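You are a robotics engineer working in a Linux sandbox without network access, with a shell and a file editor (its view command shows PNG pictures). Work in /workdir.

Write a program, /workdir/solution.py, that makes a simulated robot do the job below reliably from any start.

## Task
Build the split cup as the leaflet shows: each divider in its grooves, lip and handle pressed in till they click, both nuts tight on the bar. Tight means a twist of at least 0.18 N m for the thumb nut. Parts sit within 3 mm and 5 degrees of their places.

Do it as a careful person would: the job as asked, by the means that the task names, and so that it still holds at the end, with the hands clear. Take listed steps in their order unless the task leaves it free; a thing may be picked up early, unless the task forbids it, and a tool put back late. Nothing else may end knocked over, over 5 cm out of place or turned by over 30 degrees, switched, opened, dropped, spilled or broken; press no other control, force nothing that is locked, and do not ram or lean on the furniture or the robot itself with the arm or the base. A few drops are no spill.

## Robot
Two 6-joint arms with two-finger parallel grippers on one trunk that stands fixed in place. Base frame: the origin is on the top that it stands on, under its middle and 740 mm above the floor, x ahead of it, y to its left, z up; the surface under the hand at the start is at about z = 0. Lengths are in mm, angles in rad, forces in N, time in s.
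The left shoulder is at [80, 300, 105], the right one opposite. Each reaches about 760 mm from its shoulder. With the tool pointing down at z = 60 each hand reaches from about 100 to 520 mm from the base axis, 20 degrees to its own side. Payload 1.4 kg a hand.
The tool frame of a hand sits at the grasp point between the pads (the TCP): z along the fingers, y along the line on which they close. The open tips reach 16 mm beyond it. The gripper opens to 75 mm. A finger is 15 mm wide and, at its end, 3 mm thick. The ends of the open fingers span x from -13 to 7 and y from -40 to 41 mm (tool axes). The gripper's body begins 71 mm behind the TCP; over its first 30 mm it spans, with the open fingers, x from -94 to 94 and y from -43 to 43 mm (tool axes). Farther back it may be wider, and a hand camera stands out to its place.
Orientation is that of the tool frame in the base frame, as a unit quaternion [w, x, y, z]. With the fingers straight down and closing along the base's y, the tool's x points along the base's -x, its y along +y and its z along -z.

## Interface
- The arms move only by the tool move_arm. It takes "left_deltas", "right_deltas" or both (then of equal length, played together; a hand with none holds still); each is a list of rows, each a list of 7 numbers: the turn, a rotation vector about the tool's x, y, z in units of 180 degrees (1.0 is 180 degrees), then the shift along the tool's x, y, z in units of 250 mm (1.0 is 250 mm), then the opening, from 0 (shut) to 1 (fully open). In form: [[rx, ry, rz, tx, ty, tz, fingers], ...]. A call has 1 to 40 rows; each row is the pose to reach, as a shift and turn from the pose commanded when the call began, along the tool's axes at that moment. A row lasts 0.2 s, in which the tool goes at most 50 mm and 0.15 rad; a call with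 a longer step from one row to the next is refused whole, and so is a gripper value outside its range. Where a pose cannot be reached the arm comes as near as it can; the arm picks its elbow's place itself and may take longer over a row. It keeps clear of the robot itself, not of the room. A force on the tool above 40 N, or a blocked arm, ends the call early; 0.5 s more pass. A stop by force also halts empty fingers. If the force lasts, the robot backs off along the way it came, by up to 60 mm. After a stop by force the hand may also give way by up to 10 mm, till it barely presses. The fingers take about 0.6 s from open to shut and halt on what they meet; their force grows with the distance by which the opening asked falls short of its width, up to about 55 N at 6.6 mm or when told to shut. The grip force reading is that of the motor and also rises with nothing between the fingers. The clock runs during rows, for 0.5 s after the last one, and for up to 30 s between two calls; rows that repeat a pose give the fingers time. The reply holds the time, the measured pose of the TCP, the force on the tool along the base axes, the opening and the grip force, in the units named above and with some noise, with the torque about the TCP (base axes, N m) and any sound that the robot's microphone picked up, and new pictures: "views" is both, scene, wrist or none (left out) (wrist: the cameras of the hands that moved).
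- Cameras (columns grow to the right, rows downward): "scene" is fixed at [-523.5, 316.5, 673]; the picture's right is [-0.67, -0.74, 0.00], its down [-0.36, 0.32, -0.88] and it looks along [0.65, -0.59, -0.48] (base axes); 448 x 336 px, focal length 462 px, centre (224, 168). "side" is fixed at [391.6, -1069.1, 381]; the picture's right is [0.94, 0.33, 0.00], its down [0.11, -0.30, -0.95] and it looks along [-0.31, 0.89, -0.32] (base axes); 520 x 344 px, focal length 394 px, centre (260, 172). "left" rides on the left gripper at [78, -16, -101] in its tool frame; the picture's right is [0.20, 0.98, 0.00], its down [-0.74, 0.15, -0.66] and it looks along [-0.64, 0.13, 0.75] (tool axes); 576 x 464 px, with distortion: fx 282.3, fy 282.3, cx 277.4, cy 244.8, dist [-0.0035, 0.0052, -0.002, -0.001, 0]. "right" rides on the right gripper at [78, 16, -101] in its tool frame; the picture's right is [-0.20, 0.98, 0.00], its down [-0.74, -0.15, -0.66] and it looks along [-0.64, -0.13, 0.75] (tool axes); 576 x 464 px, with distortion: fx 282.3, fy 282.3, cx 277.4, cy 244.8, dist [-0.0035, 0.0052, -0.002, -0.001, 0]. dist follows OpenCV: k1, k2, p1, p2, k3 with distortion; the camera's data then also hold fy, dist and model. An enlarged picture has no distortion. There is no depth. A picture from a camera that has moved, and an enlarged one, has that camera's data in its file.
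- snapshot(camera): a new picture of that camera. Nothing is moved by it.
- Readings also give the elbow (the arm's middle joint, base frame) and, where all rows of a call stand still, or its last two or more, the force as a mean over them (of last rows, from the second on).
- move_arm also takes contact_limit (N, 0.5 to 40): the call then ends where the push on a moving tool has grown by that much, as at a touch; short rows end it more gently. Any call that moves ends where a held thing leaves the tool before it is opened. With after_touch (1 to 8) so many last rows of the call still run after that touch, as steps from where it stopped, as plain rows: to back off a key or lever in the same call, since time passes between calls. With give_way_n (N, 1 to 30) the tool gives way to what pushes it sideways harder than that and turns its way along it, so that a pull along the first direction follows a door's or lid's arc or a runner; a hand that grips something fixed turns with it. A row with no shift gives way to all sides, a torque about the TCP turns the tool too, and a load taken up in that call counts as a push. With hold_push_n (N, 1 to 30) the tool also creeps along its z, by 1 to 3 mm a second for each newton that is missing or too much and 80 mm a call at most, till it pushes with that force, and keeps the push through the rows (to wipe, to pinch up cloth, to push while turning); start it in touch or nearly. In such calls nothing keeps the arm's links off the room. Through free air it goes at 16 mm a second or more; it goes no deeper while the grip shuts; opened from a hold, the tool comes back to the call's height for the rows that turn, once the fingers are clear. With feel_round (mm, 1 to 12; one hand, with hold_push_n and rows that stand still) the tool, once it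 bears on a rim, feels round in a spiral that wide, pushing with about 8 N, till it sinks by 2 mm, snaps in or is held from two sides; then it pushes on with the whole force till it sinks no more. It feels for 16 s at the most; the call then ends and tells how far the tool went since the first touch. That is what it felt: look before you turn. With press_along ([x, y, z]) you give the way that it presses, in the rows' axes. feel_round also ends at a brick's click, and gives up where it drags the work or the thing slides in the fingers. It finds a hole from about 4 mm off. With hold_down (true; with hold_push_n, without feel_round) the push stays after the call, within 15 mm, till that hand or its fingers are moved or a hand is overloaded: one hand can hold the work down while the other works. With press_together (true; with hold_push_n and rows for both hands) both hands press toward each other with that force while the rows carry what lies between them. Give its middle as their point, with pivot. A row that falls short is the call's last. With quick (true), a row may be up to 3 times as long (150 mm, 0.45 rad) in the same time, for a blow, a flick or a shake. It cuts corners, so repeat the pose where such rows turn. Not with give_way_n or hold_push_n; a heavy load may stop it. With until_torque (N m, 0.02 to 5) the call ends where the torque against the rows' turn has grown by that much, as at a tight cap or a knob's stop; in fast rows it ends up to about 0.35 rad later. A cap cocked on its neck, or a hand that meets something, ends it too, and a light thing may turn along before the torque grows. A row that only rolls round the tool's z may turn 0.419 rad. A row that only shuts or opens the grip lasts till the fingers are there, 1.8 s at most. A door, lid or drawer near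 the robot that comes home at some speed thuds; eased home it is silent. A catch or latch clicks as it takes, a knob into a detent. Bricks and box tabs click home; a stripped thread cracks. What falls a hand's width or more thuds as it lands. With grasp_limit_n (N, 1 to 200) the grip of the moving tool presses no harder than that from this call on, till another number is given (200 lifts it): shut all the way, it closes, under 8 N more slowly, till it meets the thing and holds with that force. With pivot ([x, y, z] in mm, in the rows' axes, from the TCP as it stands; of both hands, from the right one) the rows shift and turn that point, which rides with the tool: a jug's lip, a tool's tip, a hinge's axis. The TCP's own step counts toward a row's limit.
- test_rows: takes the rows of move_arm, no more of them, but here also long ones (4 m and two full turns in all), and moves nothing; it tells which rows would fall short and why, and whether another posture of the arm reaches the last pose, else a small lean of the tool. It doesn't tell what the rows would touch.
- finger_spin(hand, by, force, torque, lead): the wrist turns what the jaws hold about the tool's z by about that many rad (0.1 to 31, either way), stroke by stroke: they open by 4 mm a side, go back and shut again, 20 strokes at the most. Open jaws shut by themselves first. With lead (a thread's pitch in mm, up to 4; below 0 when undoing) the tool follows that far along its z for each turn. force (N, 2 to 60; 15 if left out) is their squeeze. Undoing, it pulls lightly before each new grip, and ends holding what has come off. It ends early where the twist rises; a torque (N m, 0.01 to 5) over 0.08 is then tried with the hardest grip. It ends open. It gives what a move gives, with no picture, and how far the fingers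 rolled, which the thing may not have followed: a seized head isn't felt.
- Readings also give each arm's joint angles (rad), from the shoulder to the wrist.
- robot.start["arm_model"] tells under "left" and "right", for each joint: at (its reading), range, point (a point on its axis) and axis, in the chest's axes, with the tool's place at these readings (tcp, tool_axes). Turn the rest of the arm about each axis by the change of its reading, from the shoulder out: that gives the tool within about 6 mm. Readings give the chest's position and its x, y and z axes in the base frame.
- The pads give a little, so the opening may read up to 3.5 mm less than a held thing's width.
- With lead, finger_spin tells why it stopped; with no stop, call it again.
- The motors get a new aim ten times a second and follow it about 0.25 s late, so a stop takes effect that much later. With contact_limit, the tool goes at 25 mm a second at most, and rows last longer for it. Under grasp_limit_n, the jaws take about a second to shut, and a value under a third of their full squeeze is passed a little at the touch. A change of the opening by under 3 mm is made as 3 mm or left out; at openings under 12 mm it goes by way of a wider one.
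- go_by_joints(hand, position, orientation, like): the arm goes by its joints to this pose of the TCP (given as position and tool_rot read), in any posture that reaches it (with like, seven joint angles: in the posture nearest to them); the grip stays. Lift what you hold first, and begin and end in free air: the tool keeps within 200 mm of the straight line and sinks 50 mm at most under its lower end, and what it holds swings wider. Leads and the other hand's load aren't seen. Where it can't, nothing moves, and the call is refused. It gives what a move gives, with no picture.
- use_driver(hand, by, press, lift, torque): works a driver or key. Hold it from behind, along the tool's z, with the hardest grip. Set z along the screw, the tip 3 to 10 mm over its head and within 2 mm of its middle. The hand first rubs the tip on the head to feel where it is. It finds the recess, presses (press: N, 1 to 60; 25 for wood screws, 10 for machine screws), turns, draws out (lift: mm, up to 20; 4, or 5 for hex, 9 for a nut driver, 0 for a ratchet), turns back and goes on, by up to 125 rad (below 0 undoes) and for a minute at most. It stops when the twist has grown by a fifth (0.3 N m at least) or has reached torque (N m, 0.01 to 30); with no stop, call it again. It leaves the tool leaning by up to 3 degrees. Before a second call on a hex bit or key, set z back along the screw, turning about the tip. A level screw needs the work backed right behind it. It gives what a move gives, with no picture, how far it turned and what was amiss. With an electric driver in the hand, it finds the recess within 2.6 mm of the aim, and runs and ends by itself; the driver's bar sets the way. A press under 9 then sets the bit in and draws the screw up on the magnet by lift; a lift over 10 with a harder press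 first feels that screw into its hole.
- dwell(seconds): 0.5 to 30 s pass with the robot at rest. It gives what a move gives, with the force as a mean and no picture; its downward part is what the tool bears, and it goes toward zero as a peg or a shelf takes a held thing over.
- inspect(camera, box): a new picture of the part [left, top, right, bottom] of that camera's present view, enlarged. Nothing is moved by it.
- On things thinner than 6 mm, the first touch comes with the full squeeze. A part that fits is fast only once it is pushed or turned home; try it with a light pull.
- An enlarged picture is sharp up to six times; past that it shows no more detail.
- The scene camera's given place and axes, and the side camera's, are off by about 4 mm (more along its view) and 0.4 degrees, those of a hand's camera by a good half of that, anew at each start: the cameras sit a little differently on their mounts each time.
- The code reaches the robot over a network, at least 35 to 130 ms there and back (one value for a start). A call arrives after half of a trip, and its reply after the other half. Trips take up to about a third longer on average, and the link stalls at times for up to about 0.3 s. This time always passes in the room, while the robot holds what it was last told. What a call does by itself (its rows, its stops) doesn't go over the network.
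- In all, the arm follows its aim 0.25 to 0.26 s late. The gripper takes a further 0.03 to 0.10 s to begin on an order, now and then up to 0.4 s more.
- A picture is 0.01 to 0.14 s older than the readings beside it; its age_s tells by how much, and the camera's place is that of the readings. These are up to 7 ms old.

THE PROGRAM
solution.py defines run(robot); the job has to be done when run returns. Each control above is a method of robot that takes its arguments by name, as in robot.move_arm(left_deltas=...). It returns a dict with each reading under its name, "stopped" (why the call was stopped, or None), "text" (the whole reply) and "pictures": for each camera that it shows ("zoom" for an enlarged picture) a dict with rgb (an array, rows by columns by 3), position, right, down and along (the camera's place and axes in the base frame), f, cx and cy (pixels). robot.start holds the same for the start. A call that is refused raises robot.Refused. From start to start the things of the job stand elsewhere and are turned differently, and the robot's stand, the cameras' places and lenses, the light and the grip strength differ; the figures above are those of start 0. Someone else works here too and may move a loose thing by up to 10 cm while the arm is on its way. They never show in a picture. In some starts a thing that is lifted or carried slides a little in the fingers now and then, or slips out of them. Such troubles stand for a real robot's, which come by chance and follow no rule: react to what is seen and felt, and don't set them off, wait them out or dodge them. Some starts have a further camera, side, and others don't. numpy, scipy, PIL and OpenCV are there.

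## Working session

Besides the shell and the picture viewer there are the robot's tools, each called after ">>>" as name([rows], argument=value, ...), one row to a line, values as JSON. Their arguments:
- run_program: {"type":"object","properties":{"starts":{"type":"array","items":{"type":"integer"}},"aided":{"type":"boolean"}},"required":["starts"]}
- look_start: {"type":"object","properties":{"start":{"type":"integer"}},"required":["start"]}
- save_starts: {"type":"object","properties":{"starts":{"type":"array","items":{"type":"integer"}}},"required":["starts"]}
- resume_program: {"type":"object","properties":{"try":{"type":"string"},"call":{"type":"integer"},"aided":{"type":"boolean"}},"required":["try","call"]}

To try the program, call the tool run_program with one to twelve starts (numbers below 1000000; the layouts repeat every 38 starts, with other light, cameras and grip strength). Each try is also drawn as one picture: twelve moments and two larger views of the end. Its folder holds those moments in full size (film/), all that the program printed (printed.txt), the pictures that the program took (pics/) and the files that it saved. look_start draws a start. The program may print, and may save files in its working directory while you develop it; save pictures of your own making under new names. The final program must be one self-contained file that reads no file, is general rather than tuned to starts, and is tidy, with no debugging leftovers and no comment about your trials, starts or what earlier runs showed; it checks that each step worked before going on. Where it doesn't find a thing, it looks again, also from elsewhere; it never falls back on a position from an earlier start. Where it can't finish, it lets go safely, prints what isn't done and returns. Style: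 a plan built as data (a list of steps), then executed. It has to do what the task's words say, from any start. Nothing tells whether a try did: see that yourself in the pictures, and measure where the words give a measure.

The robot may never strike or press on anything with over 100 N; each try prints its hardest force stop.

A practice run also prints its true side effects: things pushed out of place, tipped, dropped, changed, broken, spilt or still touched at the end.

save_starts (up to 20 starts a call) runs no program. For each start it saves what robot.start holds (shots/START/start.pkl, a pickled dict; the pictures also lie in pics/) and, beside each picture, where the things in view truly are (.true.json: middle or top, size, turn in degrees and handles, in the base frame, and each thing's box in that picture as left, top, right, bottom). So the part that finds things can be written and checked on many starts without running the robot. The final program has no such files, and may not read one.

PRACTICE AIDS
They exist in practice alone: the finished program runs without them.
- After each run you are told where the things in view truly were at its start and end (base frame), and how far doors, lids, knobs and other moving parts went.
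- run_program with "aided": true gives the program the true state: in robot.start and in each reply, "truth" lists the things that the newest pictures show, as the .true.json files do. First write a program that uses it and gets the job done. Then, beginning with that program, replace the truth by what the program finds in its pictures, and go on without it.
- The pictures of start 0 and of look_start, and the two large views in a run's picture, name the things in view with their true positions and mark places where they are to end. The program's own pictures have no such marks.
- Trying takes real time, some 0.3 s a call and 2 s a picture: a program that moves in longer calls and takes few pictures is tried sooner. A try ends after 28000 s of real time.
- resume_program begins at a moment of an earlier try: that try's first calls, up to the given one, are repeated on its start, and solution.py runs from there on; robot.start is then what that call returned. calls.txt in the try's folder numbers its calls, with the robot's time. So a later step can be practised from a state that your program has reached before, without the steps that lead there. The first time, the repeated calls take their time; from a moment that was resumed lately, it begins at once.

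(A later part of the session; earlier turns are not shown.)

```bash
cd /workdir && ls && cat LIB && wc -l src/*.py exp/*.py && cat src/geo.py src/chain.py src/shapes.py
```

```text
LIB
base0.py
build.py
cals.pkl
cup.pkl
dev.py
dev_head.py
errm.py
exp
fitlib.py
kin.py
m_cup.py
m_cup2.py
m_fing.py
m_fing2.py
m_fing3.py
m_rack.py
m_stand.py
m_stand2.py
mont.py
pics
plan_views.py
rack.pkl
runs
shots
solution.py
src
stand.pkl
start0
t.py
t_boot.py
t_surv.py
views.pkl
geo chain shapes models vision calibration arm survey
  149 src/arm.py
   67 src/calibration.py
   90 src/chain.py
   83 src/geo.py
  100 src/models.py
   99 src/shapes.py
   73 src/survey.py
  240 src/vision.py
   41 exp/div0.py
   30 exp/survey0.py
  972 total
from dataclasses import dataclass, field
from functools import lru_cache

import cv2
import numpy as np
from scipy.optimize import least_squares
from scipy.spatial import ConvexHull
from scipy.spatial.transform import Rotation


# ---------------------------------------------------------------- poses (4 x 4, mm)

def turn_matrix(vector):
    return cv2.Rodrigues(np.asarray(vector, float))[0]


def turn_vector(matrix):
    return Rotation.from_matrix(matrix[:3, :3]).as_rotvec()


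def pose(shift=(0, 0, 0), axes=None):
    result = np.eye(4)
    result[:3, 3] = shift
    if axes is not None:
        result[:3, :3] = axes[:3, :3]
    return result


def shifted(x=0.0, y=0.0, z=0.0):
    return pose((x, y, z))


def turned(x=0.0, y=0.0, z=0.0):
    """A turn about the origin, as a rotation vector in degrees."""
    return pose(axes=turn_matrix(np.radians([x, y, z])))


def inverse(place):
    return pose(-place[:3, :3].T @ place[:3, 3], place[:3, :3].T)


def apply(place, points):
    return np.asarray(points, float) @ place[:3, :3].T + place[:3, 3]


def nudge(twist):
    """The pose for a shift (mm) and a rotation vector (rad)."""
    return pose(twist[:3], turn_matrix(twist[3:]))


def twist_of(place):
    return np.r_[place[:3, 3], turn_vector(place)]


def unit(vector):
    vector = np.asarray(vector, float)
    return vector / (np.linalg.norm(vector, axis=-1, keepdims=True) + 1e-12)


def squared_up(axes):
    """The rotation nearest to a matrix of rounded axes."""
    left, _, right = np.linalg.svd(axes)
    return left @ right


def gap_between(here, there):
    """Shift and rotation vector from one pose to another, along the axes both are given in."""
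    return np.r_[there[:3, 3] - here[:3, 3], turn_vector(there[:3, :3] @ here[:3, :3].T)]


def swung(place, pivot, vector):
    """A pose turned about a point by a rotation vector (rad)."""
    return pose(pivot, turn_matrix(vector)) @ pose(-np.asarray(pivot)) @ place


def between(here, there, share):
    gap = gap_between(here, there) * share
    return pose(here[:3, 3] + gap[:3], turn_matrix(gap[3:]) @ here[:3, :3])


def heading_of(place):
    """Where a pose's x axis points, seen from above (degrees)."""
    return np.degrees(np.arctan2(place[1, 0], place[0, 0]))
from geo import *

# ---------------------------------------------------------------- kinematics

MOVING_JOINTS = [0, 1, 3, 4, 5, 6]
WRIST_PITCH = 3
LIMIT_MARGIN = 0.015
DOWN = pose(axes=np.diag([-1.0, 1.0, -1.0]))


def pointing_down(point, heading):
    """The tool upright at a point, its camera looking along the heading (degrees)."""
    return pose(point) @ turned(z=heading) @ DOWN


class Chain:
    """The right arm as its own model describes it. Joints may come as one set or as many."""

    def __init__(self, start):
        model = start["arm_model"]["right"]
        chest = np.round(start["chest position"])
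        self.zero = np.array(model["at"])[MOVING_JOINTS]
        self.low, self.high = np.array(model["range"])[MOVING_JOINTS].T
        self.points = np.array(model["point"])[MOVING_JOINTS] + chest
        self.axes = unit(np.array(model["axis"])[MOVING_JOINTS])
        self.home = pose(model["tcp"] + chest, squared_up(np.array(model["tool_axes"]).T))
        self.foot = self.points[0] * [1, 1, 0]
        self.screws = np.zeros((6, 4, 4))
        self.screws[:, :3, :3] = np.cross(np.eye(3), self.axes[:, None])
        self.screws[:, :3, 3] = np.cross(self.points, self.axes)

    def links(self, joints):
        change = (np.asarray(joints) - self.zero)[..., None, None]
        links = np.eye(4) + np.sin(change) * self.screws + (1 - np.cos(change)) * (self.screws @ self.screws)
        for i in range(1, 6):
            links[..., i, :, :] = links[..., i - 1, :, :] @ links[..., i, :, :]
        return links

    def tool(self, joints):
        return self.links(joints)[..., -1, :, :] @ self.home

    def skeleton(self, joints):
        """A point on each joint's axis, the axes, and the tool's pose."""
        links = self.links(joints)
        points = (links[..., :3, :3] @ self.points[..., None])[..., 0] + links[..., :3, 3]
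        axes = (links[..., :3, :3] @ self.axes[..., None])[..., 0]
        return points, axes, links[..., -1, :, :] @ self.home

    def jacobian(self, joints):
        points, axes, tool = self.skeleton(joints)
        return np.hstack([np.cross(axes, tool[:3, 3] - points), axes]).T

    def weight_torques(self, joints):
        """Roughly what each joint bears of the arm's own weight (N m)."""
        points, axes, tool = self.skeleton(joints)
        ends = np.concatenate([points[..., 1:, :], tool[..., None, :3, 3]], axis=-2)
        levers = (points + ends)[..., None, :, :] / 2 - points[..., :, None, :]
        borne = np.triu(np.ones((6, 6))) * [0, 14, 10, 4.5, 4, 7]
        moments = np.cross((levers * borne[..., None]).sum(-2), [0, 0, -1e-3])
        return (moments * axes).sum(-1)

    def solve(self, target, near, forward=None):
        """Joints near the given ones that give the pose, regardless of limits; None if none do."""
        forward = forward or self.tool
        joints = np.array(near, float)
        for _ in range(40):
            gap = gap_between(forward(joints), target)
            if np.abs(gap[:3]).max() < 0.01 and np.abs(gap[3:]).max() < 5e-5:
                return joints
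            step = np.linalg.lstsq(self.jacobian(joints), gap, rcond=None)[0]
            joints += step * min(1.0, 0.4 / np.abs(step).max())
        return None

    def posture_for(self, target):
        """A first guess at the joints for a pose, with the elbow up."""
        bearing = np.radians(self.bearing(target[:3, 3]))
        roll = bearing - np.arctan2(-target[0, 1], target[1, 1])
        return np.array([bearing, 0.2, 1.7, 1.2, np.pi / 2, (roll + np.pi) % (2 * np.pi) - np.pi])

    def allows(self, joints, margin=LIMIT_MARGIN):
        return joints is not None and bool(np.all((joints > self.low + margin) & (joints < self.high - margin)))

    def bearing(self, point):
        return np.degrees(np.arctan2(point[1] - self.foot[1], point[0] - self.foot[0]))

    def reach(self, point):
        return np.linalg.norm((np.asarray(point) - self.foot)[..., :2], axis=-1)

    def around(self, bearing, reach, height):
        return self.foot + apply(turned(z=bearing), (reach, 0, height))
from geo import *

# ---------------------------------------------------------------- shapes, as their edges


def box(x0, x1, y0, y1, z0, z1):
    return np.array([[x, y, z] for x in (x0, x1) for y in (y0, y1) for z in (z0, z1)], float)


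def rounded_box(x0, x1, y0, y1, z0, z1, radius):
    core = box(x0 + radius, x1 - radius, y0 + radius, y1 - radius, z0 + radius, z1 - radius)
    outward = np.sign(core - core.mean(0)) * radius
    return np.vstack([core + outward * np.roll([1, 0.36, 0.36], k) for k in range(3)])


def prism(outline, x0, x1):
    return np.array([[x, y, z] for x in (x0, x1) for y, z in outline], float)


def ring(radius, z, x=0.0, y=0.0, corners=24, lobe=0.0):
    angle = np.linspace(0, 2 * np.pi, corners + 1)
    radius = radius * (1 + lobe * np.cos(12 * angle))
    return np.c_[x + radius * np.cos(angle), y + radius * np.sin(angle), np.full(corners + 1, z)]


def rectangle(x0, x1, y0, y1, z):
    return np.array([[x0, y0, z], [x1, y0, z], [x1, y1, z], [x0, y1, z], [x0, y0, z]], float)


class Shape:
    """Points along the edges of a rigid thing, and the convex solids that may hide them.

    Sharp solids show their creases and outline, smooth ones their outline only, and blocks
    just hide. Wires are lines that show wherever nothing is in front of them.
    """

    def __init__(self, sharp=(), smooth=(), blocks=(), wires=(), spacing=2.0):
        self.pieces = (sharp, smooth, blocks, wires)
        solids = [*sharp, *smooth, *blocks]
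        self.corners = np.vstack([*solids, *wires])
        self.volumes = []
        edges = [(a, b, np.zeros(3), np.zeros(3), True) for wire in wires for a, b in zip(wire, wire[1:])]
        for index, corners in enumerate(solids):
            hull = ConvexHull(corners)
            distinct = np.unique(hull.equations.round(4), axis=0, return_index=True)[1]
            middle = corners.mean(0)
            self.volumes.append((hull.equations[distinct], middle, np.linalg.norm(corners - middle, axis=1).max()))
            if index < len(sharp) + len(smooth):
                edges += self.hull_edges(hull, index < len(sharp))
        samples = []
        for a, b, left, right, crease in edges:
            count = round(np.linalg.norm(b - a) / spacing + 0.2)
            samples += [[*(a + (b - a) * (k + 0.5) / count), *unit(b - a), *left, *right, crease] for k in range(count)]
        samples = np.array(samples).reshape(-1, 13)
        self.points, self.directions, self.left, self.right = np.split(samples[:, :12], 4, axis=1)
        self.crease = samples[:, 12] > 0
        self.middle = (self.points if len(samples) else self.corners).mean(0)

    @staticmethod
    def hull_edges(hull, sharp):
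        normals, edges = hull.equations[:, :3], []
        for face, (triangle, neighbours) in enumerate(zip(hull.simplices, hull.neighbors)):
            for corner, other in enumerate(neighbours):
                bend = normals[face] @ normals[other]
                if other > face and bend < 0.9999:
                    a, b = hull.points[np.delete(triangle, corner)]
                    edges.append((a, b, normals[face], normals[other], sharp and bend < 0.8))
        return edges

    def hides(self, eye, points, margin=-0.03):
        """Which points have one of the solids, grown by the margin, between them and the eye."""
        hidden, rays = np.zeros(len(points), bool), points - eye
        directions = unit(rays)
        for planes, middle, radius in self.volumes:
            offset = middle - eye
            passing = offset @ offset - (directions @ offset) ** 2 < (radius + 2 * max(margin, 0)) ** 2
            near = np.flatnonzero(passing & ~hidden)
            if len(near):
                slope = rays[near] @ planes[:, :3].T
                slope[np.abs(slope) < 1e-9] = 1e-9
                crossing = (margin - planes[:, :3] @ eye - planes[:, 3]) / slope
                enters = np.where(slope < 0, crossing, 0).max(1).clip(0)
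                hidden[near] = enters < np.where(slope > 0, crossing, 1).min(1).clip(None, 1)
        return hidden

    def distance(self, points):
        """About how far points lie outside the solids; below zero inside."""
        return np.min([(points @ planes[:, :3].T + planes[:, 3]).max(1) for planes, _, _ in self.volumes], axis=0)

    def seen_from(self, eye):
        toward = eye - self.points
        left, right = (toward * self.left).sum(1), (toward * self.right).sum(1)
        showing = np.flatnonzero((left * right < 0) | ((left >= 0) & self.crease))
        return showing[~self.hides(eye, self.points[showing])]


def assembled(placed):
    """One shape from pairs of a shape and its place."""
    return Shape(*([apply(place, piece) for shape, place in placed for piece in shape.pieces[kind]] for kind in range(4)))
```

```bash
cd /workdir && cat src/models.py src/vision.py
```

```text
from shapes import *

# ---------------------------------------------------------------- the hand and the things of the job

TIP = 16.5
CAMERA_MOUNT = pose((76.47, 15.91, -99.84), turn_matrix((-0.5148, -0.6328, 1.6895)))

RIM, FLOOR, GROOVE_PITCH = 76.3, 9.0, 19.0
STUD_X, STUD_TOP, POST_TOP = 69.2, 112.6, 92.3
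DIVIDER_SHOULDER, DIVIDER_TOP = 66.0, 82.0
BOARD_TOP, RAIL_TOP = 6.0, 30.0
RACK_SLOTS = (-80, -40, 0, 40, 80)
BAR_HEIGHT, NUT_HEIGHT = 12.0, 15.0


def on_both_fingers(points, opening):
    return [(np.array(points, float) + [0, opening / 2, 0]) * [1, side, 1] for side in (1, -1)]


def finger_outline(opening):
    """The fingers' outline as the hand's camera sees it."""
    outer = [(3.5, 18, -35.8), (3.26, 7.54, -10.5), (2.95, 2.84, 16.2), (3.2, 1.6, 16.5), (2.68, 0, 16.5)]
    inner = [(-8.3, 0, 16.55), (-25.4, 0, -4.8), (-55.7, 2.7, -35.8)] if opening > 45 else []
    return Shape(wires=on_both_fingers(outer + inner, opening), spacing=1.0)


@lru_cache(maxsize=None)
def hand_shape(opening):
    levels = [(TIP, 3, -8.5, 3), (-10.5, 3.5, -31, 7.6), (-71, 5, -92, 33)]
    corners = [(x, y, z) for z, front, back, thick in levels for x in (front, back) for y in (0, thick)]
    return Shape(blocks=[*on_both_fingers(corners[:8], opening), *on_both_fingers(corners[4:], opening),
                         box(-94, 12, -62, 62, -110, -64)])


def cup_shape():
    angles = np.linspace(0, 2 * np.pi, 25)
    wall = [np.array([(r * np.cos(a), r * np.sin(a), z) for z in (BOARD_TOP, RIM)
                      for r, a in ((56.4, a0), (56.4, a1), (58.75, a0), (58.75, (a0 + a1) / 2), (58.75, a1))])
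            for a0, a1 in zip(angles - 0.005, angles[1:] + 0.005)]
    sharp = [box(-95, 95, -70, 70, 0, BOARD_TOP), box(-8.4, 8.4, 58, 76, 42.3, 72.1),
             box(-15.5, 15.5, -68.4, -56.6, 46.4, 71.2)]
    smooth, wires = [], [ring(58.8, RIM, corners=96), ring(55.9, RIM, corners=96)]
    blocks = [*wall, np.vstack([ring(57, BOARD_TOP), ring(57, FLOOR)])]
    for side in (1, -1):
        sharp.append(box(side * 58, side * 78.7, -8.8, 8.8, BOARD_TOP, POST_TOP))
        smooth.append(np.vstack([ring(r, z, side * STUD_X, corners=16)
                                 for r, z in ((4, POST_TOP - 1), (4, STUD_TOP - 1), (3, STUD_TOP))]))
        blocks.append(box(side * 66, side * 88, -20, 20, BOARD_TOP, 22))
        for groove in range(-2, 3):
            end = (49.3, 45.5, 33.2)[abs(groove)]
            for x in groove * GROOVE_PITCH + np.array([-4.55, -3.2, 3.2, 4.55]):
                wires.append(np.array([(x, side * end, RIM), (x, side * np.sqrt(55.9 ** 2 - x * x), RIM)]))
    return Shape(sharp, smooth, blocks, wires)


def rack_shape():
    rails = [box(x + side * 1.4, x + side * 7.8, -25, 25, BOARD_TOP, RAIL_TOP) for x in RACK_SLOTS for side in (1, -1)]
    return Shape([box(-94, 94, -39, 39, 0, BOARD_TOP), *rails])


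def stand_shape():
    return Shape([box(-65, 65, -45, 45, 0, BOARD_TOP), box(-46.6, -23.4, -33.7, -10.5, BOARD_TOP, 60.3),
                  box(16.5, 53.5, 0, 16, BOARD_TOP, 43)])


def divider_shape(half_width):
    tab = [(15, DIVIDER_SHOULDER - 1), (15, DIVIDER_TOP - 3), (12, DIVIDER_TOP)]
    return Shape([box(-1.25, 1.25, -half_width, half_width, 0, DIVIDER_SHOULDER),
                  prism(tab + [(-y, z) for y, z in tab], -1.25, 1.25)], spacing=1.5)


def lip_shape():
    wall = [(8, 27), (8, 42.4), (-24, 42.4), (-28.1, 33.4), (-5, 26.8)]
    floor = [(8, 27), (8, 29.1), (-28.1, 33.6), (-28.1, 33.4), (-5, 26.8)]
    return Shape([prism(wall, 18, 20.5), prism(wall, -20.5, -18), prism(floor, -18.5, 18.5),
                  box(-12, 12, -2, 2, 0, 27.5)], spacing=1.2)


def handle_shape():
    return Shape([box(-5, 5, -5, 5, 0, 31)], spacing=1.2,
                 smooth=[rounded_box(-7.8, 7.8, -7.8, 51.7, 29.7, 43.9, 2.9),
                         rounded_box(-7.8, 7.8, 38, 51.7, -18, 43, 2.9)])


def bar_shape():
    holes = [ring(4.85, BAR_HEIGHT, y=side * STUD_X) for side in (1, -1)]
    return Shape([box(-11, 11, -83, 83, 0, BAR_HEIGHT)], wires=holes, spacing=1.5)


def nut_shape():
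    return Shape(blocks=[np.vstack([ring(13.9, 0), ring(13.9, NUT_HEIGHT - 0.8)])], spacing=1.0,
                 wires=[ring(14.5, NUT_HEIGHT - 0.8, corners=96, lobe=0.034), ring(4.3, NUT_HEIGHT),
                        ring(14.5, 0.8, corners=96, lobe=0.034)])


CUP, RACK, STAND = cup_shape(), rack_shape(), stand_shape()
LIP, HANDLE, BAR, NUT = lip_shape(), handle_shape(), bar_shape(), nut_shape()
WIDE, MEDIUM, NARROW = divider_shape(55.3), divider_shape(51.4), divider_shape(39.2)
LIP_IN_STAND = shifted(35.06, 8.5, 18.4) @ turned(x=2)
HANDLE_IN_STAND = shifted(-35, -23.1, 31.2) @ turned(x=-3.06)
from models import *

# ---------------------------------------------------------------- finding shapes in pictures

EDGE_DIRECTIONS = 8


class Picture:
    """A picture with its lens. Points are given in the camera's axes."""

    def __init__(self, data):
        self.rgb = np.ascontiguousarray(data["rgb"], np.uint8)
        self.size = np.array(self.rgb.shape[1::-1])
        self.focal = np.array([data["f"], data.get("fy", data["f"])])
        self.centre = np.array([data["cx"], data["cy"]]) - 0.5
        self.distortion = data.get("dist")
        self.tones = cv2.GaussianBlur(20 * np.sqrt(self.rgb.astype(np.float32) + 10), (0, 0), 0.6)
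        self.slopes = slope_tensor(self.tones)
        self.grain = max(1.5, 1.8 * np.sqrt(np.quantile(self.slopes[::4, ::4, ::2].sum(-1), 0.35)))

    def project(self, points):
        flat = points[..., :2] / np.maximum(points[..., 2:], 1)
        if self.distortion is not None:
            k1, k2, p1, p2, k3 = self.distortion
            x, y = flat[..., 0].clip(-2, 2), flat[..., 1].clip(-2, 2)
            r = x * x + y * y
            flat = flat * (1 + r * (k1 + r * (k2 + r * k3)))[..., None] + np.stack(
                [2 * p1 * x * y + p2 * (r + 2 * x * x), p1 * (r + 2 * y * y) + 2 * p2 * x * y], -1)
        return flat * self.focal + self.centre

    def ray(self, pixel):
        return unit(np.r_[(np.asarray(pixel) - self.centre) / self.focal, 1])

    def holds(self, points, border=3):
        pixels = self.project(points)
        return (points[..., 2] > 20) & ((pixels > border) & (pixels < self.size - 1 - border)).all(-1)

    def nearest_edges(self, pixels, normals, reach):
        """How far along each normal the likeliest edge lies (pixels), and whether there is one."""
        steps = np.arange(-np.ceil(2.5 * reach) - 1, np.ceil(2.5 * reach) + 2)
        slopes = sample(self.slopes, pixels[:, None] + steps[:, None] * normals[:, None])
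        across, along = slopes_for(slopes, normals[:, :1], normals[:, 1:])
        inner = across[:, 1:-1]
        peaks = (inner >= across[:, :-2]) & (inner > across[:, 2:]) & (inner > self.grain)
        peaks &= inner > 1.7 * along[:, 1:-1]
        best = (peaks * np.sqrt(inner) * np.exp(-0.5 * (steps[1:-1] / reach) ** 2)).argmax(1)
        rows = np.arange(len(best))
        before, top, after = (across[rows, best + k] for k in range(3))
        fraction = 0.5 * (before - after) / np.minimum(before - 2 * top + after, -1e-6)
        return steps[best + 1] + fraction.clip(-0.5, 0.5), peaks[rows, best]


def sample(image, pixels):
    return cv2.remap(image, pixels.astype(np.float32), None, cv2.INTER_LINEAR, borderMode=cv2.BORDER_REPLICATE)


def slope_tensor(tones):
    x, y = cv2.Sobel(tones, -1, 1, 0) / 8, cv2.Sobel(tones, -1, 0, 1) / 8
    return np.dstack([(x * x).sum(-1), (x * y).sum(-1), (y * y).sum(-1)])


def slopes_for(tensor, x, y):
    """The change of colour along a direction, and at right angles to it."""
    across = tensor[..., 0] * x * x + 2 * tensor[..., 1] * x * y + tensor[..., 2] * y * y
    return np.sqrt(across.clip(0)), np.sqrt((tensor[..., 0] + tensor[..., 2] - across).clip(0))


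def edge_maps(tensor, strong):
    """For each direction of the normal, how clearly an edge runs near each pixel (0 to 1)."""
    maps = []
    for angle in np.arange(EDGE_DIRECTIONS) * np.pi / EDGE_DIRECTIONS:
        across, along = slopes_for(tensor, float(np.cos(angle)), float(np.sin(angle)))
        clear = ((across - 1.5 * along) / (across + strong)).clip(0).astype(np.float32)
        maps.append(cv2.GaussianBlur(cv2.dilate(clear, np.ones((2, 2), np.uint8)), (0, 0), 1.0))
    return maps


def direction_index(normals):
    return np.round(np.arctan2(normals[:, 1], normals[:, 0]) / np.pi * EDGE_DIRECTIONS).astype(int) % EDGE_DIRECTIONS


@dataclass
class Match:
    """Where a shape was found, and what share of its edges in view showed there."""
    place: np.ndarray
    quality: float = 0.0
    length: int = 0


def best_of(matches):
    return max(matches, key=lambda match: match.quality)


@dataclass
class View:
    """Pictures taken from one pose of the hand. Blockers are pairs of a shape and its place."""
    pictures: list
    joints: np.ndarray
    opening: float
    hand: np.ndarray = None
    camera: np.ndarray = None
    own_fingers_hide: bool = True
    maps: list = None

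    def unblocked(self, points, blockers=()):
        clear = np.ones(len(points), bool)
        grown = [(shape, place, 0.3) for shape, place in blockers]
        if self.own_fingers_hide:
            grown.append((hand_shape(round(self.opening)), self.hand, 0.8))
        for shape, place, margin in grown:
            into = inverse(place)
            clear[clear] = ~shape.hides(apply(into, self.camera[:3, 3]), apply(into, points[clear]), margin)
        return clear

    def showing(self, shape, place, blockers=()):
        chosen = shape.seen_from(apply(inverse(place), self.camera[:3, 3]))
        return chosen[self.unblocked(apply(place, shape.points[chosen]), blockers)]

    def drawn(self, shape, place, chosen, picture):
        """Those of the chosen edge points that fall in the picture, their pixels and normals."""
        seen = inverse(self.camera) @ place
        chosen = chosen[picture.holds(apply(seen, shape.points[chosen]))]
        pixels = picture.project(apply(seen, shape.points[chosen]))
        along = unit(picture.project(apply(seen, shape.points[chosen] + 0.1 * shape.directions[chosen])) - pixels)
        return chosen, pixels, along[:, ::-1] * [-1, 1]

    def ground_point(self, pixel, height):
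        ray = self.camera[:3, :3] @ self.pictures[0].ray(pixel)
        return self.camera[:3, 3] + ray * (height - self.camera[2, 3]) / min(ray[2], -0.05)

    def slide_onto_edges(self, shape, place, reach, blockers=()):
        """The shape moved sideways in the first picture, by up to reach (mm), to where most edges agree."""
        picture = self.pictures[0]
        _, pixels, normals = self.drawn(shape, place, self.showing(shape, place, blockers), picture)
        if len(pixels) < 12:
            return Match(place)
        self.maps = self.maps or edge_maps(picture.slopes, 2 * picture.grain)
        distance = np.linalg.norm(apply(place, shape.middle) - self.camera[:3, 3])
        span = int(reach * picture.focal[0] / distance) + 1
        scores, directions = np.zeros((2 * span + 1, 2 * span + 1)), direction_index(normals)
        for direction in np.unique(directions):
            padded = np.pad(self.maps[direction], span)
            for u, v in pixels[directions == direction].round().astype(int):
                scores += padded[v:v + 2 * span + 1, u:u + 2 * span + 1]
        shift = np.array(np.unravel_index(scores.argmax(), scores.shape))[::-1] - span
        move = (picture.ray(pixels.mean(0) + shift) - picture.ray(pixels.mean(0))) * distance
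        return Match(pose(self.camera[:3, :3] @ move) @ place, scores.max() / len(pixels), len(pixels))

    def fit(self, shape, start, slack, blockers=(), reaches=(2, 1, 0.5), expected=None):
        """Pull a shape onto the edges near it.

        The slack tells how far it may lie from where it is expected: three shifts (mm) and three
        turns about its middle (degrees), in its own axes.
        """
        middle = pose(shape.middle)
        place, expected = start @ middle, (start if expected is None else expected) @ middle
        stiffness = np.diag(np.r_[slack[:3], np.radians(slack[3:])] ** -2.0)
        visible = self.showing(shape, start, blockers)
        for reach in reaches:
            pairs = [self.paired(shape, place @ inverse(middle), visible, picture, reach) for picture in self.pictures]
            points, planes, found, pixel_size = (np.concatenate(column) for column in zip(*pairs))
            if found.sum() < 8:
                return Match(start)
            points, scale = points - shape.middle, np.maximum(0.5 * reach, 0.5 * pixel_size)
            for _ in range(5):
                seen = inverse(self.camera) @ place
                misses, normals = (apply(seen, points) * planes).sum(1), planes @ seen[:3, :3]
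                jacobian = np.c_[normals, np.cross(points, normals)]
                weighted = jacobian.T * (0.2 * found / (scale + misses ** 2 / scale) ** 2)
                pull = stiffness @ twist_of(inverse(place) @ expected) - weighted @ misses
                place = place @ nudge(np.linalg.solve(stiffness + weighted @ jacobian, pull))
        agreeing = found * np.exp(-(misses / np.maximum(0.6, pixel_size)) ** 2)
        return Match(place @ inverse(middle), agreeing.mean(), len(found))

    def paired(self, shape, place, visible, picture, reach):
        """Edge points, each with the plane through the camera in which its edge was seen."""
        chosen, pixels, normals = self.drawn(shape, place, visible, picture)
        if not len(chosen):
            return np.zeros((0, 3)), np.zeros((0, 3)), np.zeros(0, bool), np.zeros(0)
        points = apply(inverse(self.camera) @ place, shape.points[chosen])
        pixel_size = points[:, 2] / picture.focal[0]
        offsets, found = picture.nearest_edges(pixels, normals, max(1.2, reach / pixel_size.mean()))
        flat = points[:, :2] / points[:, 2:] + normals * offsets[:, None] / picture.focal
        return shape.points[chosen], unit(np.c_[normals, -(normals * flat).sum(1)]), found, pixel_size

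    def locate(self, shape, expected, slack, blockers=(), reach=6, tries=4):
        """The best of several fits from places round the expected one."""
        chance = np.random.default_rng(0)
        spread = np.r_[slack[:3], np.radians(slack[3:])]
        middle = pose(shape.middle)
        starts = [expected]
        for attempt in range(tries):
            varied = expected @ middle @ nudge(chance.normal(size=6) * spread * min(attempt, 0.7)) @ inverse(middle)
            starts.append(self.slide_onto_edges(shape, varied, reach, blockers).place if reach else varied)
        best = best_of(self.fit(shape, start, slack, blockers, (2.5, 1.5, 1, 0.5), expected) for start in starts)
        return self.fit(shape, best.place, slack, blockers, (1, 0.5, 0.3), expected)

    def from_above(self, grid, height):
        """The picture laid onto a level plane, and where on that plane it shows anything."""
        points = np.dstack([*grid, np.full_like(grid[0], height)])
        seen = apply(inverse(self.camera), points)
        valid = self.pictures[0].holds(seen)
        valid[valid] = self.unblocked(points[valid])
        valid = cv2.erode(valid.astype(np.uint8), np.ones((5, 5), np.uint8))
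        return sample(self.pictures[0].tones, self.pictures[0].project(seen)), valid

    def search(self, shape, rest, centre, radius, headings, count, step=2.0):
        """Likely places of a shape that rests, turned to any of the headings, near the centre."""
        level = shape.seen_from(apply(inverse(rest), (3, 2, 3000)))
        level = level[np.abs(shape.directions[level] @ rest[2, :3]) < 0.3]
        level = level[np.linspace(0, len(level) - 1, min(len(level), 160)).astype(int)]
        points, directions = apply(rest, shape.points[level]), shape.directions[level] @ rest[:3, :3].T
        layers = np.round(points[:, 2] / 3) * 3
        span, border = int(radius / step), int(np.linalg.norm(points[:, :2], axis=1).max() / step) + 2
        ticks = np.arange(-span - border, span + border + 1) * step
        grid, maps = np.meshgrid(centre[0] + ticks, centre[1] + ticks), {}
        for height in np.unique(layers):
            tones, valid = self.from_above(grid, height)
            maps[height] = edge_maps(slope_tensor(tones) * valid[..., None], 3 * self.pictures[0].grain)
        best, best_heading = np.zeros((2, 2 * span + 1, 2 * span + 1), np.float32)
        for heading in headings:
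            cells = (apply(turned(z=heading), points)[:, :2] / step).round().astype(int) + border
            scores = np.zeros_like(best)
            for (u, v), height, index in zip(cells, layers, direction_index(apply(turned(z=heading + 90), directions))):
                scores += maps[height][index][v:v + 2 * span + 1, u:u + 2 * span + 1]
            best_heading[scores > best] = heading
            best = np.maximum(best, scores)
        matches = []
        while len(matches) < count and best.max() > 0.15 * len(points):
            v, u = np.unravel_index(best.argmax(), best.shape)
            place = shifted(centre[0] + (u - span) * step, centre[1] + (v - span) * step) @ turned(z=best_heading[v, u])
            matches.append(Match(place @ rest, best[v, u] / len(points)))
            cv2.circle(best, (int(u), int(v)), 7, 0, -1)
        return matches


def hue_mask(rgb, low, high, saturation):
    """Pixels with a hue (degrees) in the range and at least that saturation (0 to 1)."""
    hsv = cv2.cvtColor(cv2.GaussianBlur(rgb, (0, 0), 1).astype(np.float32) / 255, cv2.COLOR_RGB2HSV)
    return ((hsv[..., 0] > low) & (hsv[..., 0] < high) & (hsv[..., 1] > saturation)).astype(np.uint8)
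```

```bash
cd /workdir && cat src/calibration.py src/arm.py src/survey.py
```

```text
from chain import *
from vision import *

# ---------------------------------------------------------------- where the hand truly is


class Calibration:
    """How the true hand differs from its readings, learnt from sightings of things that stand still.

    Its world has the table's top at z = 0 and otherwise follows the base frame.
    """

    # Joint offsets, sag per N m, shift and tilt of the arm's foot, shift and tilt of the hand.
    SPREAD = np.r_[np.radians([0.01, 2.5, 2.5, 2.5, 2.5, 2.5]), np.radians([0.001, 0.2, 0.2, 0.5, 0.5, 0.001]),
                   0.01, 0.01, 8, np.radians([1.5, 1.5, 0.01]), 1, 1, 1, np.radians([0.3, 0.3, 0.3])]

    def __init__(self, chain):
        self.chain = chain
        self.mount = CAMERA_MOUNT
        self.errors = np.zeros(len(self.SPREAD))
        self.spots = {}
        self.sightings = []

    def hand(self, joints, errors=None):
        errors = (self.errors if errors is None else errors) * self.SPREAD
        true_joints = joints + errors[:6] + errors[6:12] * self.chain.weight_torques(joints)
        foot = pose(self.chain.foot)
        return foot @ nudge(errors[12:18]) @ inverse(foot) @ self.chain.tool(true_joints) @ nudge(errors[18:])

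    def posed(self, view):
        view.hand = self.hand(view.joints)
        view.camera = view.hand @ self.mount
        return view

    def place(self, name):
        return self.upright(self.spots[name])

    @staticmethod
    def upright(spot):
        return shifted(spot[0], spot[1]) @ turned(z=spot[2])

    def learn_mount(self, view, best_so_far=0.0):
        """Find the camera's place on the hand from the outline of the fingers. Tells how well it fits."""
        own = View(view.pictures, view.joints, view.opening, np.eye(4), CAMERA_MOUNT, own_fingers_hide=False)
        match = own.locate(finger_outline(view.opening), np.eye(4), (4, 3, 4, 0.25, 0.25, 0.25), reach=8, tries=8)
        if match.quality > best_so_far:
            self.mount = inverse(match.place) @ CAMERA_MOUNT
        return max(match.quality, best_so_far)

    def learn(self, name, shape, view, place):
        self.spots.setdefault(name, np.r_[place[:2, 3], heading_of(place)])
        self.sightings.append((name, view.joints, inverse(view.camera) @ place @ pose(shape.middle), pose(shape.middle)))
        names, joints, seen, middles = zip(*self.sightings)
        which = [list(self.spots).index(name) for name in names]
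        joints, seen, count = np.array(joints), self.mount @ np.array(seen), len(self.errors)

        def misfit(values):
            found = self.hand(joints, values[:count]) @ seen
            known = np.array([self.upright(spot) for spot in values[count:].reshape(-1, 3)])[which] @ middles
            turns = Rotation.from_matrix(found[:, :3, :3] @ known[:, :3, :3].transpose(0, 2, 1)).as_rotvec()
            gaps = np.c_[(found - known)[:, :3, 3] / 0.6, np.degrees(turns) / 0.25]
            gaps *= (1 + (gaps ** 2).sum(1, keepdims=True) / 16) ** -0.3
            return np.r_[gaps.ravel(), values[:count]]

        values = least_squares(misfit, np.r_[self.errors, np.ravel(list(self.spots.values()))], max_nfev=25, ftol=1e-4).x
        self.errors = values[:count]
        self.spots = dict(zip(self.spots, values[count:].reshape(-1, 3)))
from calibration import *

# ---------------------------------------------------------------- moving and looking

FULL_OPENING = 75.0
JOINT_LAG = np.array([0.003, 0.003, 0.0045, 0.005, 0.004, 0.004])


class Trouble(Exception):
    """Something did not go as it should."""


class Arm:
    """The right arm. Poses are true ones, in the calibration's world."""

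    def __init__(self, robot):
        self.robot = robot
        self.chain = Chain(robot.start)
        self.calibration = Calibration(self.chain)
        self.lens = Picture(robot.start["pictures"]["right"])
        self.sounds = []
        self.note(robot.start)
        self.goal = self.joints
        self.lead = np.zeros(6)
        self.asked_opening = FULL_OPENING

    def note(self, reply):
        w, x, y, z = reply["right_tool_rot"]
        rough = np.array(reply["right_joint angles"])[MOVING_JOINTS]
        fine = self.chain.solve(pose(reply["right_position"], Rotation.from_quat([x, y, z, w]).as_matrix()), rough)
        self.joints = rough if fine is None else fine
        self.opening = reply["right_opening"]
        self.force = np.array(reply.get("right_mean force", reply["right_wrist_force"]))
        self.torque = np.array(reply["right_torque"])
        self.reply = reply
        extra = {k: v for k, v in reply.items() if not k.startswith(("left", "right_", "chest", "right joints allow")) and k not in ("time", "text", "pictures", "truth") and v is not None}  #DBG
        if extra: dbg("  >>", extra)  #DBG

    @property
    def pose(self):
        return self.calibration.hand(self.joints)

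    @property
    def goal_pose(self):
        return self.calibration.hand(self.goal)

    def joints_for(self, target, pivot=(0, 0, TIP), near=None, most_lean=35):
        """Joints for a pose, or None. Where the wrist can't bend that far, the tool leans about the pivot."""
        joints = self.chain.solve(target, self.chain.posture_for(target) if near is None else near, self.calibration.hand)
        point, lean = apply(target, pivot), 0.0
        while joints is not None and lean <= np.radians(most_lean):
            excess = joints[WRIST_PITCH] - (self.chain.high[WRIST_PITCH] - LIMIT_MARGIN)
            if excess < 0:
                return joints if self.chain.allows(joints) else None
            lean += excess + 0.002
            target = swung(target, point, -(excess + 0.002) * self.chain.skeleton(joints)[1][WRIST_PITCH])
            joints = self.chain.solve(target, joints, self.calibration.hand)
        return None

    def reachable_joints(self, target, pivot=(0, 0, TIP), near=None):
        joints = self.joints_for(target, pivot, near)
        if joints is None:
            raise Trouble("a place is out of the arm's reach")
        return joints

    def anchor(self):
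        """Give the arm its present goal outright, so that later rows start from a known pose."""
        target = self.chain.tool(self.goal)
        x, y, z, w = Rotation.from_matrix(target[:3, :3]).as_quat().tolist()
        self.note(self.robot.go_by_joints(hand="right", position=target[:3, 3].tolist(), orientation=[w, x, y, z],
                                          like=np.insert(self.goal, 2, 0).tolist()))
        self.lead = np.zeros(6)

    def play(self, goals, opening=None, lead=None, **options):
        """Run through joint goals, a row each, leading each joint by its lag. False if stopped early."""
        self.asked_opening = self.asked_opening if opening is None else opening
        goals = list(goals)
        while goals:
            origin, rows = inverse(self.chain.tool(self.goal + self.lead)), []
            while goals and len(rows) < 40 and (not rows or np.linalg.norm(rows[-1][:3]) < 0.85):
                goal = goals.pop(0)
                led = np.clip(self.lead + 1.5 * (goal - self.goal), np.minimum(-JOINT_LAG, 0.9 * self.lead),
                              np.maximum(JOINT_LAG, 0.9 * self.lead)) if lead is None else lead
                self.goal, self.lead = goal, np.clip(goal + led, self.chain.low + 0.004, self.chain.high - 0.004) - goal
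                twist = twist_of(origin @ self.chain.tool(self.goal + self.lead))
                rows.append(np.r_[twist[3:] / np.pi, twist[:3] / 250, self.asked_opening / FULL_OPENING].tolist())
            reply = self.robot.move_arm(right_deltas=rows, **options)
            self.note(reply)
            if reply["stopped"] or "out of reach" in reply["text"]:
                self.goal, self.lead = self.joints, np.zeros(6)
                return False
        return True

    def line_to(self, target, pivot=(0, 0, TIP), step=20.0, start=None):
        """Joint goals that take the pivot straight to where it is at the target."""
        goals = [self.goal if start is None else start]
        here, there = self.calibration.hand(goals[0]) @ pose(pivot), target @ pose(pivot)
        gap = gap_between(here, there)
        count = int(max(np.linalg.norm(gap[:3]) / step, np.linalg.norm(gap[3:]) / 0.1)) + 1
        for k in range(1, count + 1):
            goals.append(self.reachable_joints(between(here, there, k / count) @ inverse(pose(pivot)), pivot, goals[-1]))
        return goals[1:]

    def glide(self, target, pivot=(0, 0, TIP), step=20.0, **options):
        return self.play(self.line_to(target, pivot, step), **options)

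    def swing_to(self, joints, opening=None):
        """Turn all joints evenly to new angles, easing in and out."""
        change = np.abs(joints - self.goal)
        count = int((change[0] + change[4] + change[5] + 1.5 * change[1:4].max()) / 0.1) + 2
        speeds = np.minimum(np.minimum(np.arange(1, count + 1), np.arange(count, 0, -1)), 3)
        shares = np.cumsum(speeds) / speeds.sum()
        if not self.play(self.goal + shares[:, None] * (joints - self.goal), opening):
            raise Trouble("the arm met something on its way")

    def settle(self, target, points, tolerance=0.4, tries=8):
        """Work against the joints' friction till the points (tool axes) are over their places."""
        points = np.atleast_2d(points)
        goal = self.reachable_joints(target, points.mean(0), self.goal)
        wanted = apply(self.calibration.hand(goal), points)
        if np.abs(goal - self.goal).max() > 0.008:
            self.glide(target, points.mean(0), 5)
        self.goal, self.lead = goal, self.goal + self.lead - goal
        for attempt in range(tries + 1):
            miss = np.linalg.norm((wanted - apply(self.pose, points)) * [1, 1, 0.4], axis=1).max()
            if miss < tolerance or attempt == tries:
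                dbg("  settle", attempt, miss)  #DBG
                return miss
            self.play([goal], lead=np.clip(self.lead + 0.8 * (goal - self.joints), -0.025, 0.025))

    def set_opening(self, opening, **options):
        self.play([self.goal] * 3, opening, self.lead, **options)

    def blank_view(self):
        return self.calibration.posed(View([], self.joints, self.opening))

    def look(self, *subjects):
        """A view with a close picture of each set of points, or else with the camera's whole picture."""
        view = self.blank_view()
        for points in subjects:
            pixels = self.lens.project(apply(inverse(view.camera), points))
            low, high = (pixels.min(0) - 14).clip(0, self.lens.size), (pixels.max(0) + 14).clip(0, self.lens.size)
            half = self.lens.size * np.clip(((high - low) / self.lens.size).max(), 0.2, 1) / 2
            middle = ((low + high) / 2).clip(half, self.lens.size - half)
            frame = np.r_[middle - half, middle + half].round().astype(int).tolist()
            view.pictures.append(Picture(self.robot.inspect(camera="right", box=frame)["pictures"]["zoom"]))
        if not subjects:
            view.pictures.append(Picture(self.robot.snapshot(camera="right")["pictures"]["right"]))
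        return view
from arm import *

# ---------------------------------------------------------------- getting one's bearings

SURVEY_REACH, SURVEY_HEIGHT = 205.0, 175.0
SURVEY_BEARINGS = (-70, -42, -14, 14, 42, 70)
TEAL = (160, 215, 0.3)


def teal_patch(view):
    """The width (pixels) of the broadest teal patch in a view, and the spot on the table under it."""
    mask = cv2.morphologyEx(hue_mask(view.pictures[0].rgb, *TEAL), cv2.MORPH_OPEN, np.ones((5, 5), np.uint8))
    mask = cv2.morphologyEx(mask, cv2.MORPH_CLOSE, np.ones((15, 15), np.uint8))
    depth = cv2.distanceTransform(np.pad(mask, 1), cv2.DIST_L2, 5)[1:-1, 1:-1]
    v, u = np.unravel_index(depth.argmax(), depth.shape)
    return 2 * depth.max(), view.ground_point((u, v), 62) * [1, 1, 0]


def first_sight_of_cup(view):
    """The cup in a view whose camera may still be centimetres and degrees off."""
    spot = teal_patch(view)[1]
    ray = unit(spot + [0, 0, 62] - view.camera[:3, 3])
    guesses = [view.slide_onto_edges(CUP, pose(spot + ray * depth) @ turned(z=heading), 20)
               for heading in range(0, 180, 10) for depth in (-20, -7, 7, 20)]
    rough = best_of(view.fit(CUP, guess.place @ turned(z=flip), (20, 20, 20, 5, 5, 10), reaches=(6, 4, 3, 2, 1))
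                    for guess in sorted(guesses, key=lambda match: -match.quality)[:8] for flip in (0, 180))
    return best_of(view.locate(CUP, rough.place @ turned(z=flip), (5, 5, 5, 2.5, 2.5, 2.5), tries=8) for flip in (0, 180))


def survey(arm):
    """Look round the table from above, and learn on the way how the camera sits on the hand."""
    calibration, views, mount_quality = arm.calibration, [], 0.0
    arm.glide(shifted(z=max(5.0, 160 - arm.pose[2, 3])) @ arm.pose)
    arm.anchor()
    for bearing in SURVEY_BEARINGS:
        target = pointing_down(arm.chain.around(bearing, SURVEY_REACH, SURVEY_HEIGHT), bearing)
        arm.swing_to(arm.reachable_joints(target))
        if mount_quality < 0.9:
            arm.set_opening(FULL_OPENING)
            view = arm.look(apply(arm.pose, finger_outline(FULL_OPENING).points))
            mount_quality = calibration.learn_mount(view, mount_quality)
        arm.set_opening(3)
        views.append(arm.look())
    if mount_quality < 0.6:
        raise Trouble("the hand's camera doesn't show the fingers")
    return views


def calibrate(arm, views):
    """Find the cup, and look at it from several sides to learn the arm's errors."""
    calibration = arm.calibration
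    for view in sorted(views, key=lambda view: -teal_patch(view)[0])[:3]:
        match = first_sight_of_cup(view)
        dbg("cup first", match.quality, match.place[:3, 3])  #DBG
        if match.quality > 0.5:
            calibration.learn("cup", CUP, view, match.place)
            break
    else:
        raise Trouble("the cup isn't to be seen")
    for turn, back, height, pitch, roll in ((75, 10, 165, 0, 0), (50, 10, 165, 0, -18), (0, 10, 170, -18, 0),
                                            (0, 20, 150, 0, 18), (-55, 0, 160, 12, 0), (-100, 10, 165, 0, 0)):
        centre = calibration.place("cup")[:3, 3]
        heading = turned(z=arm.chain.bearing(centre) + turn)
        target = pose(centre + [0, 0, RIM]) @ heading @ turned(roll, pitch) @ shifted(-back, 0, height - RIM) @ DOWN
        arm.swing_to(arm.reachable_joints(target))
        arm.set_opening(3)
        view = arm.look(apply(calibration.place("cup"), CUP.points))
        match = view.locate(CUP, calibration.place("cup"), (4, 4, 4, 2, 2, 2), reach=20, tries=6)
        dbg("cup", match.quality, g6(calibration.place("cup") @ shifted(z=70), match.place @ shifted(z=70)))  #DBG
        if match.quality > 0.5:
            calibration.learn("cup", CUP, view, match.place)
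    for view in views:
        calibration.posed(view)
```

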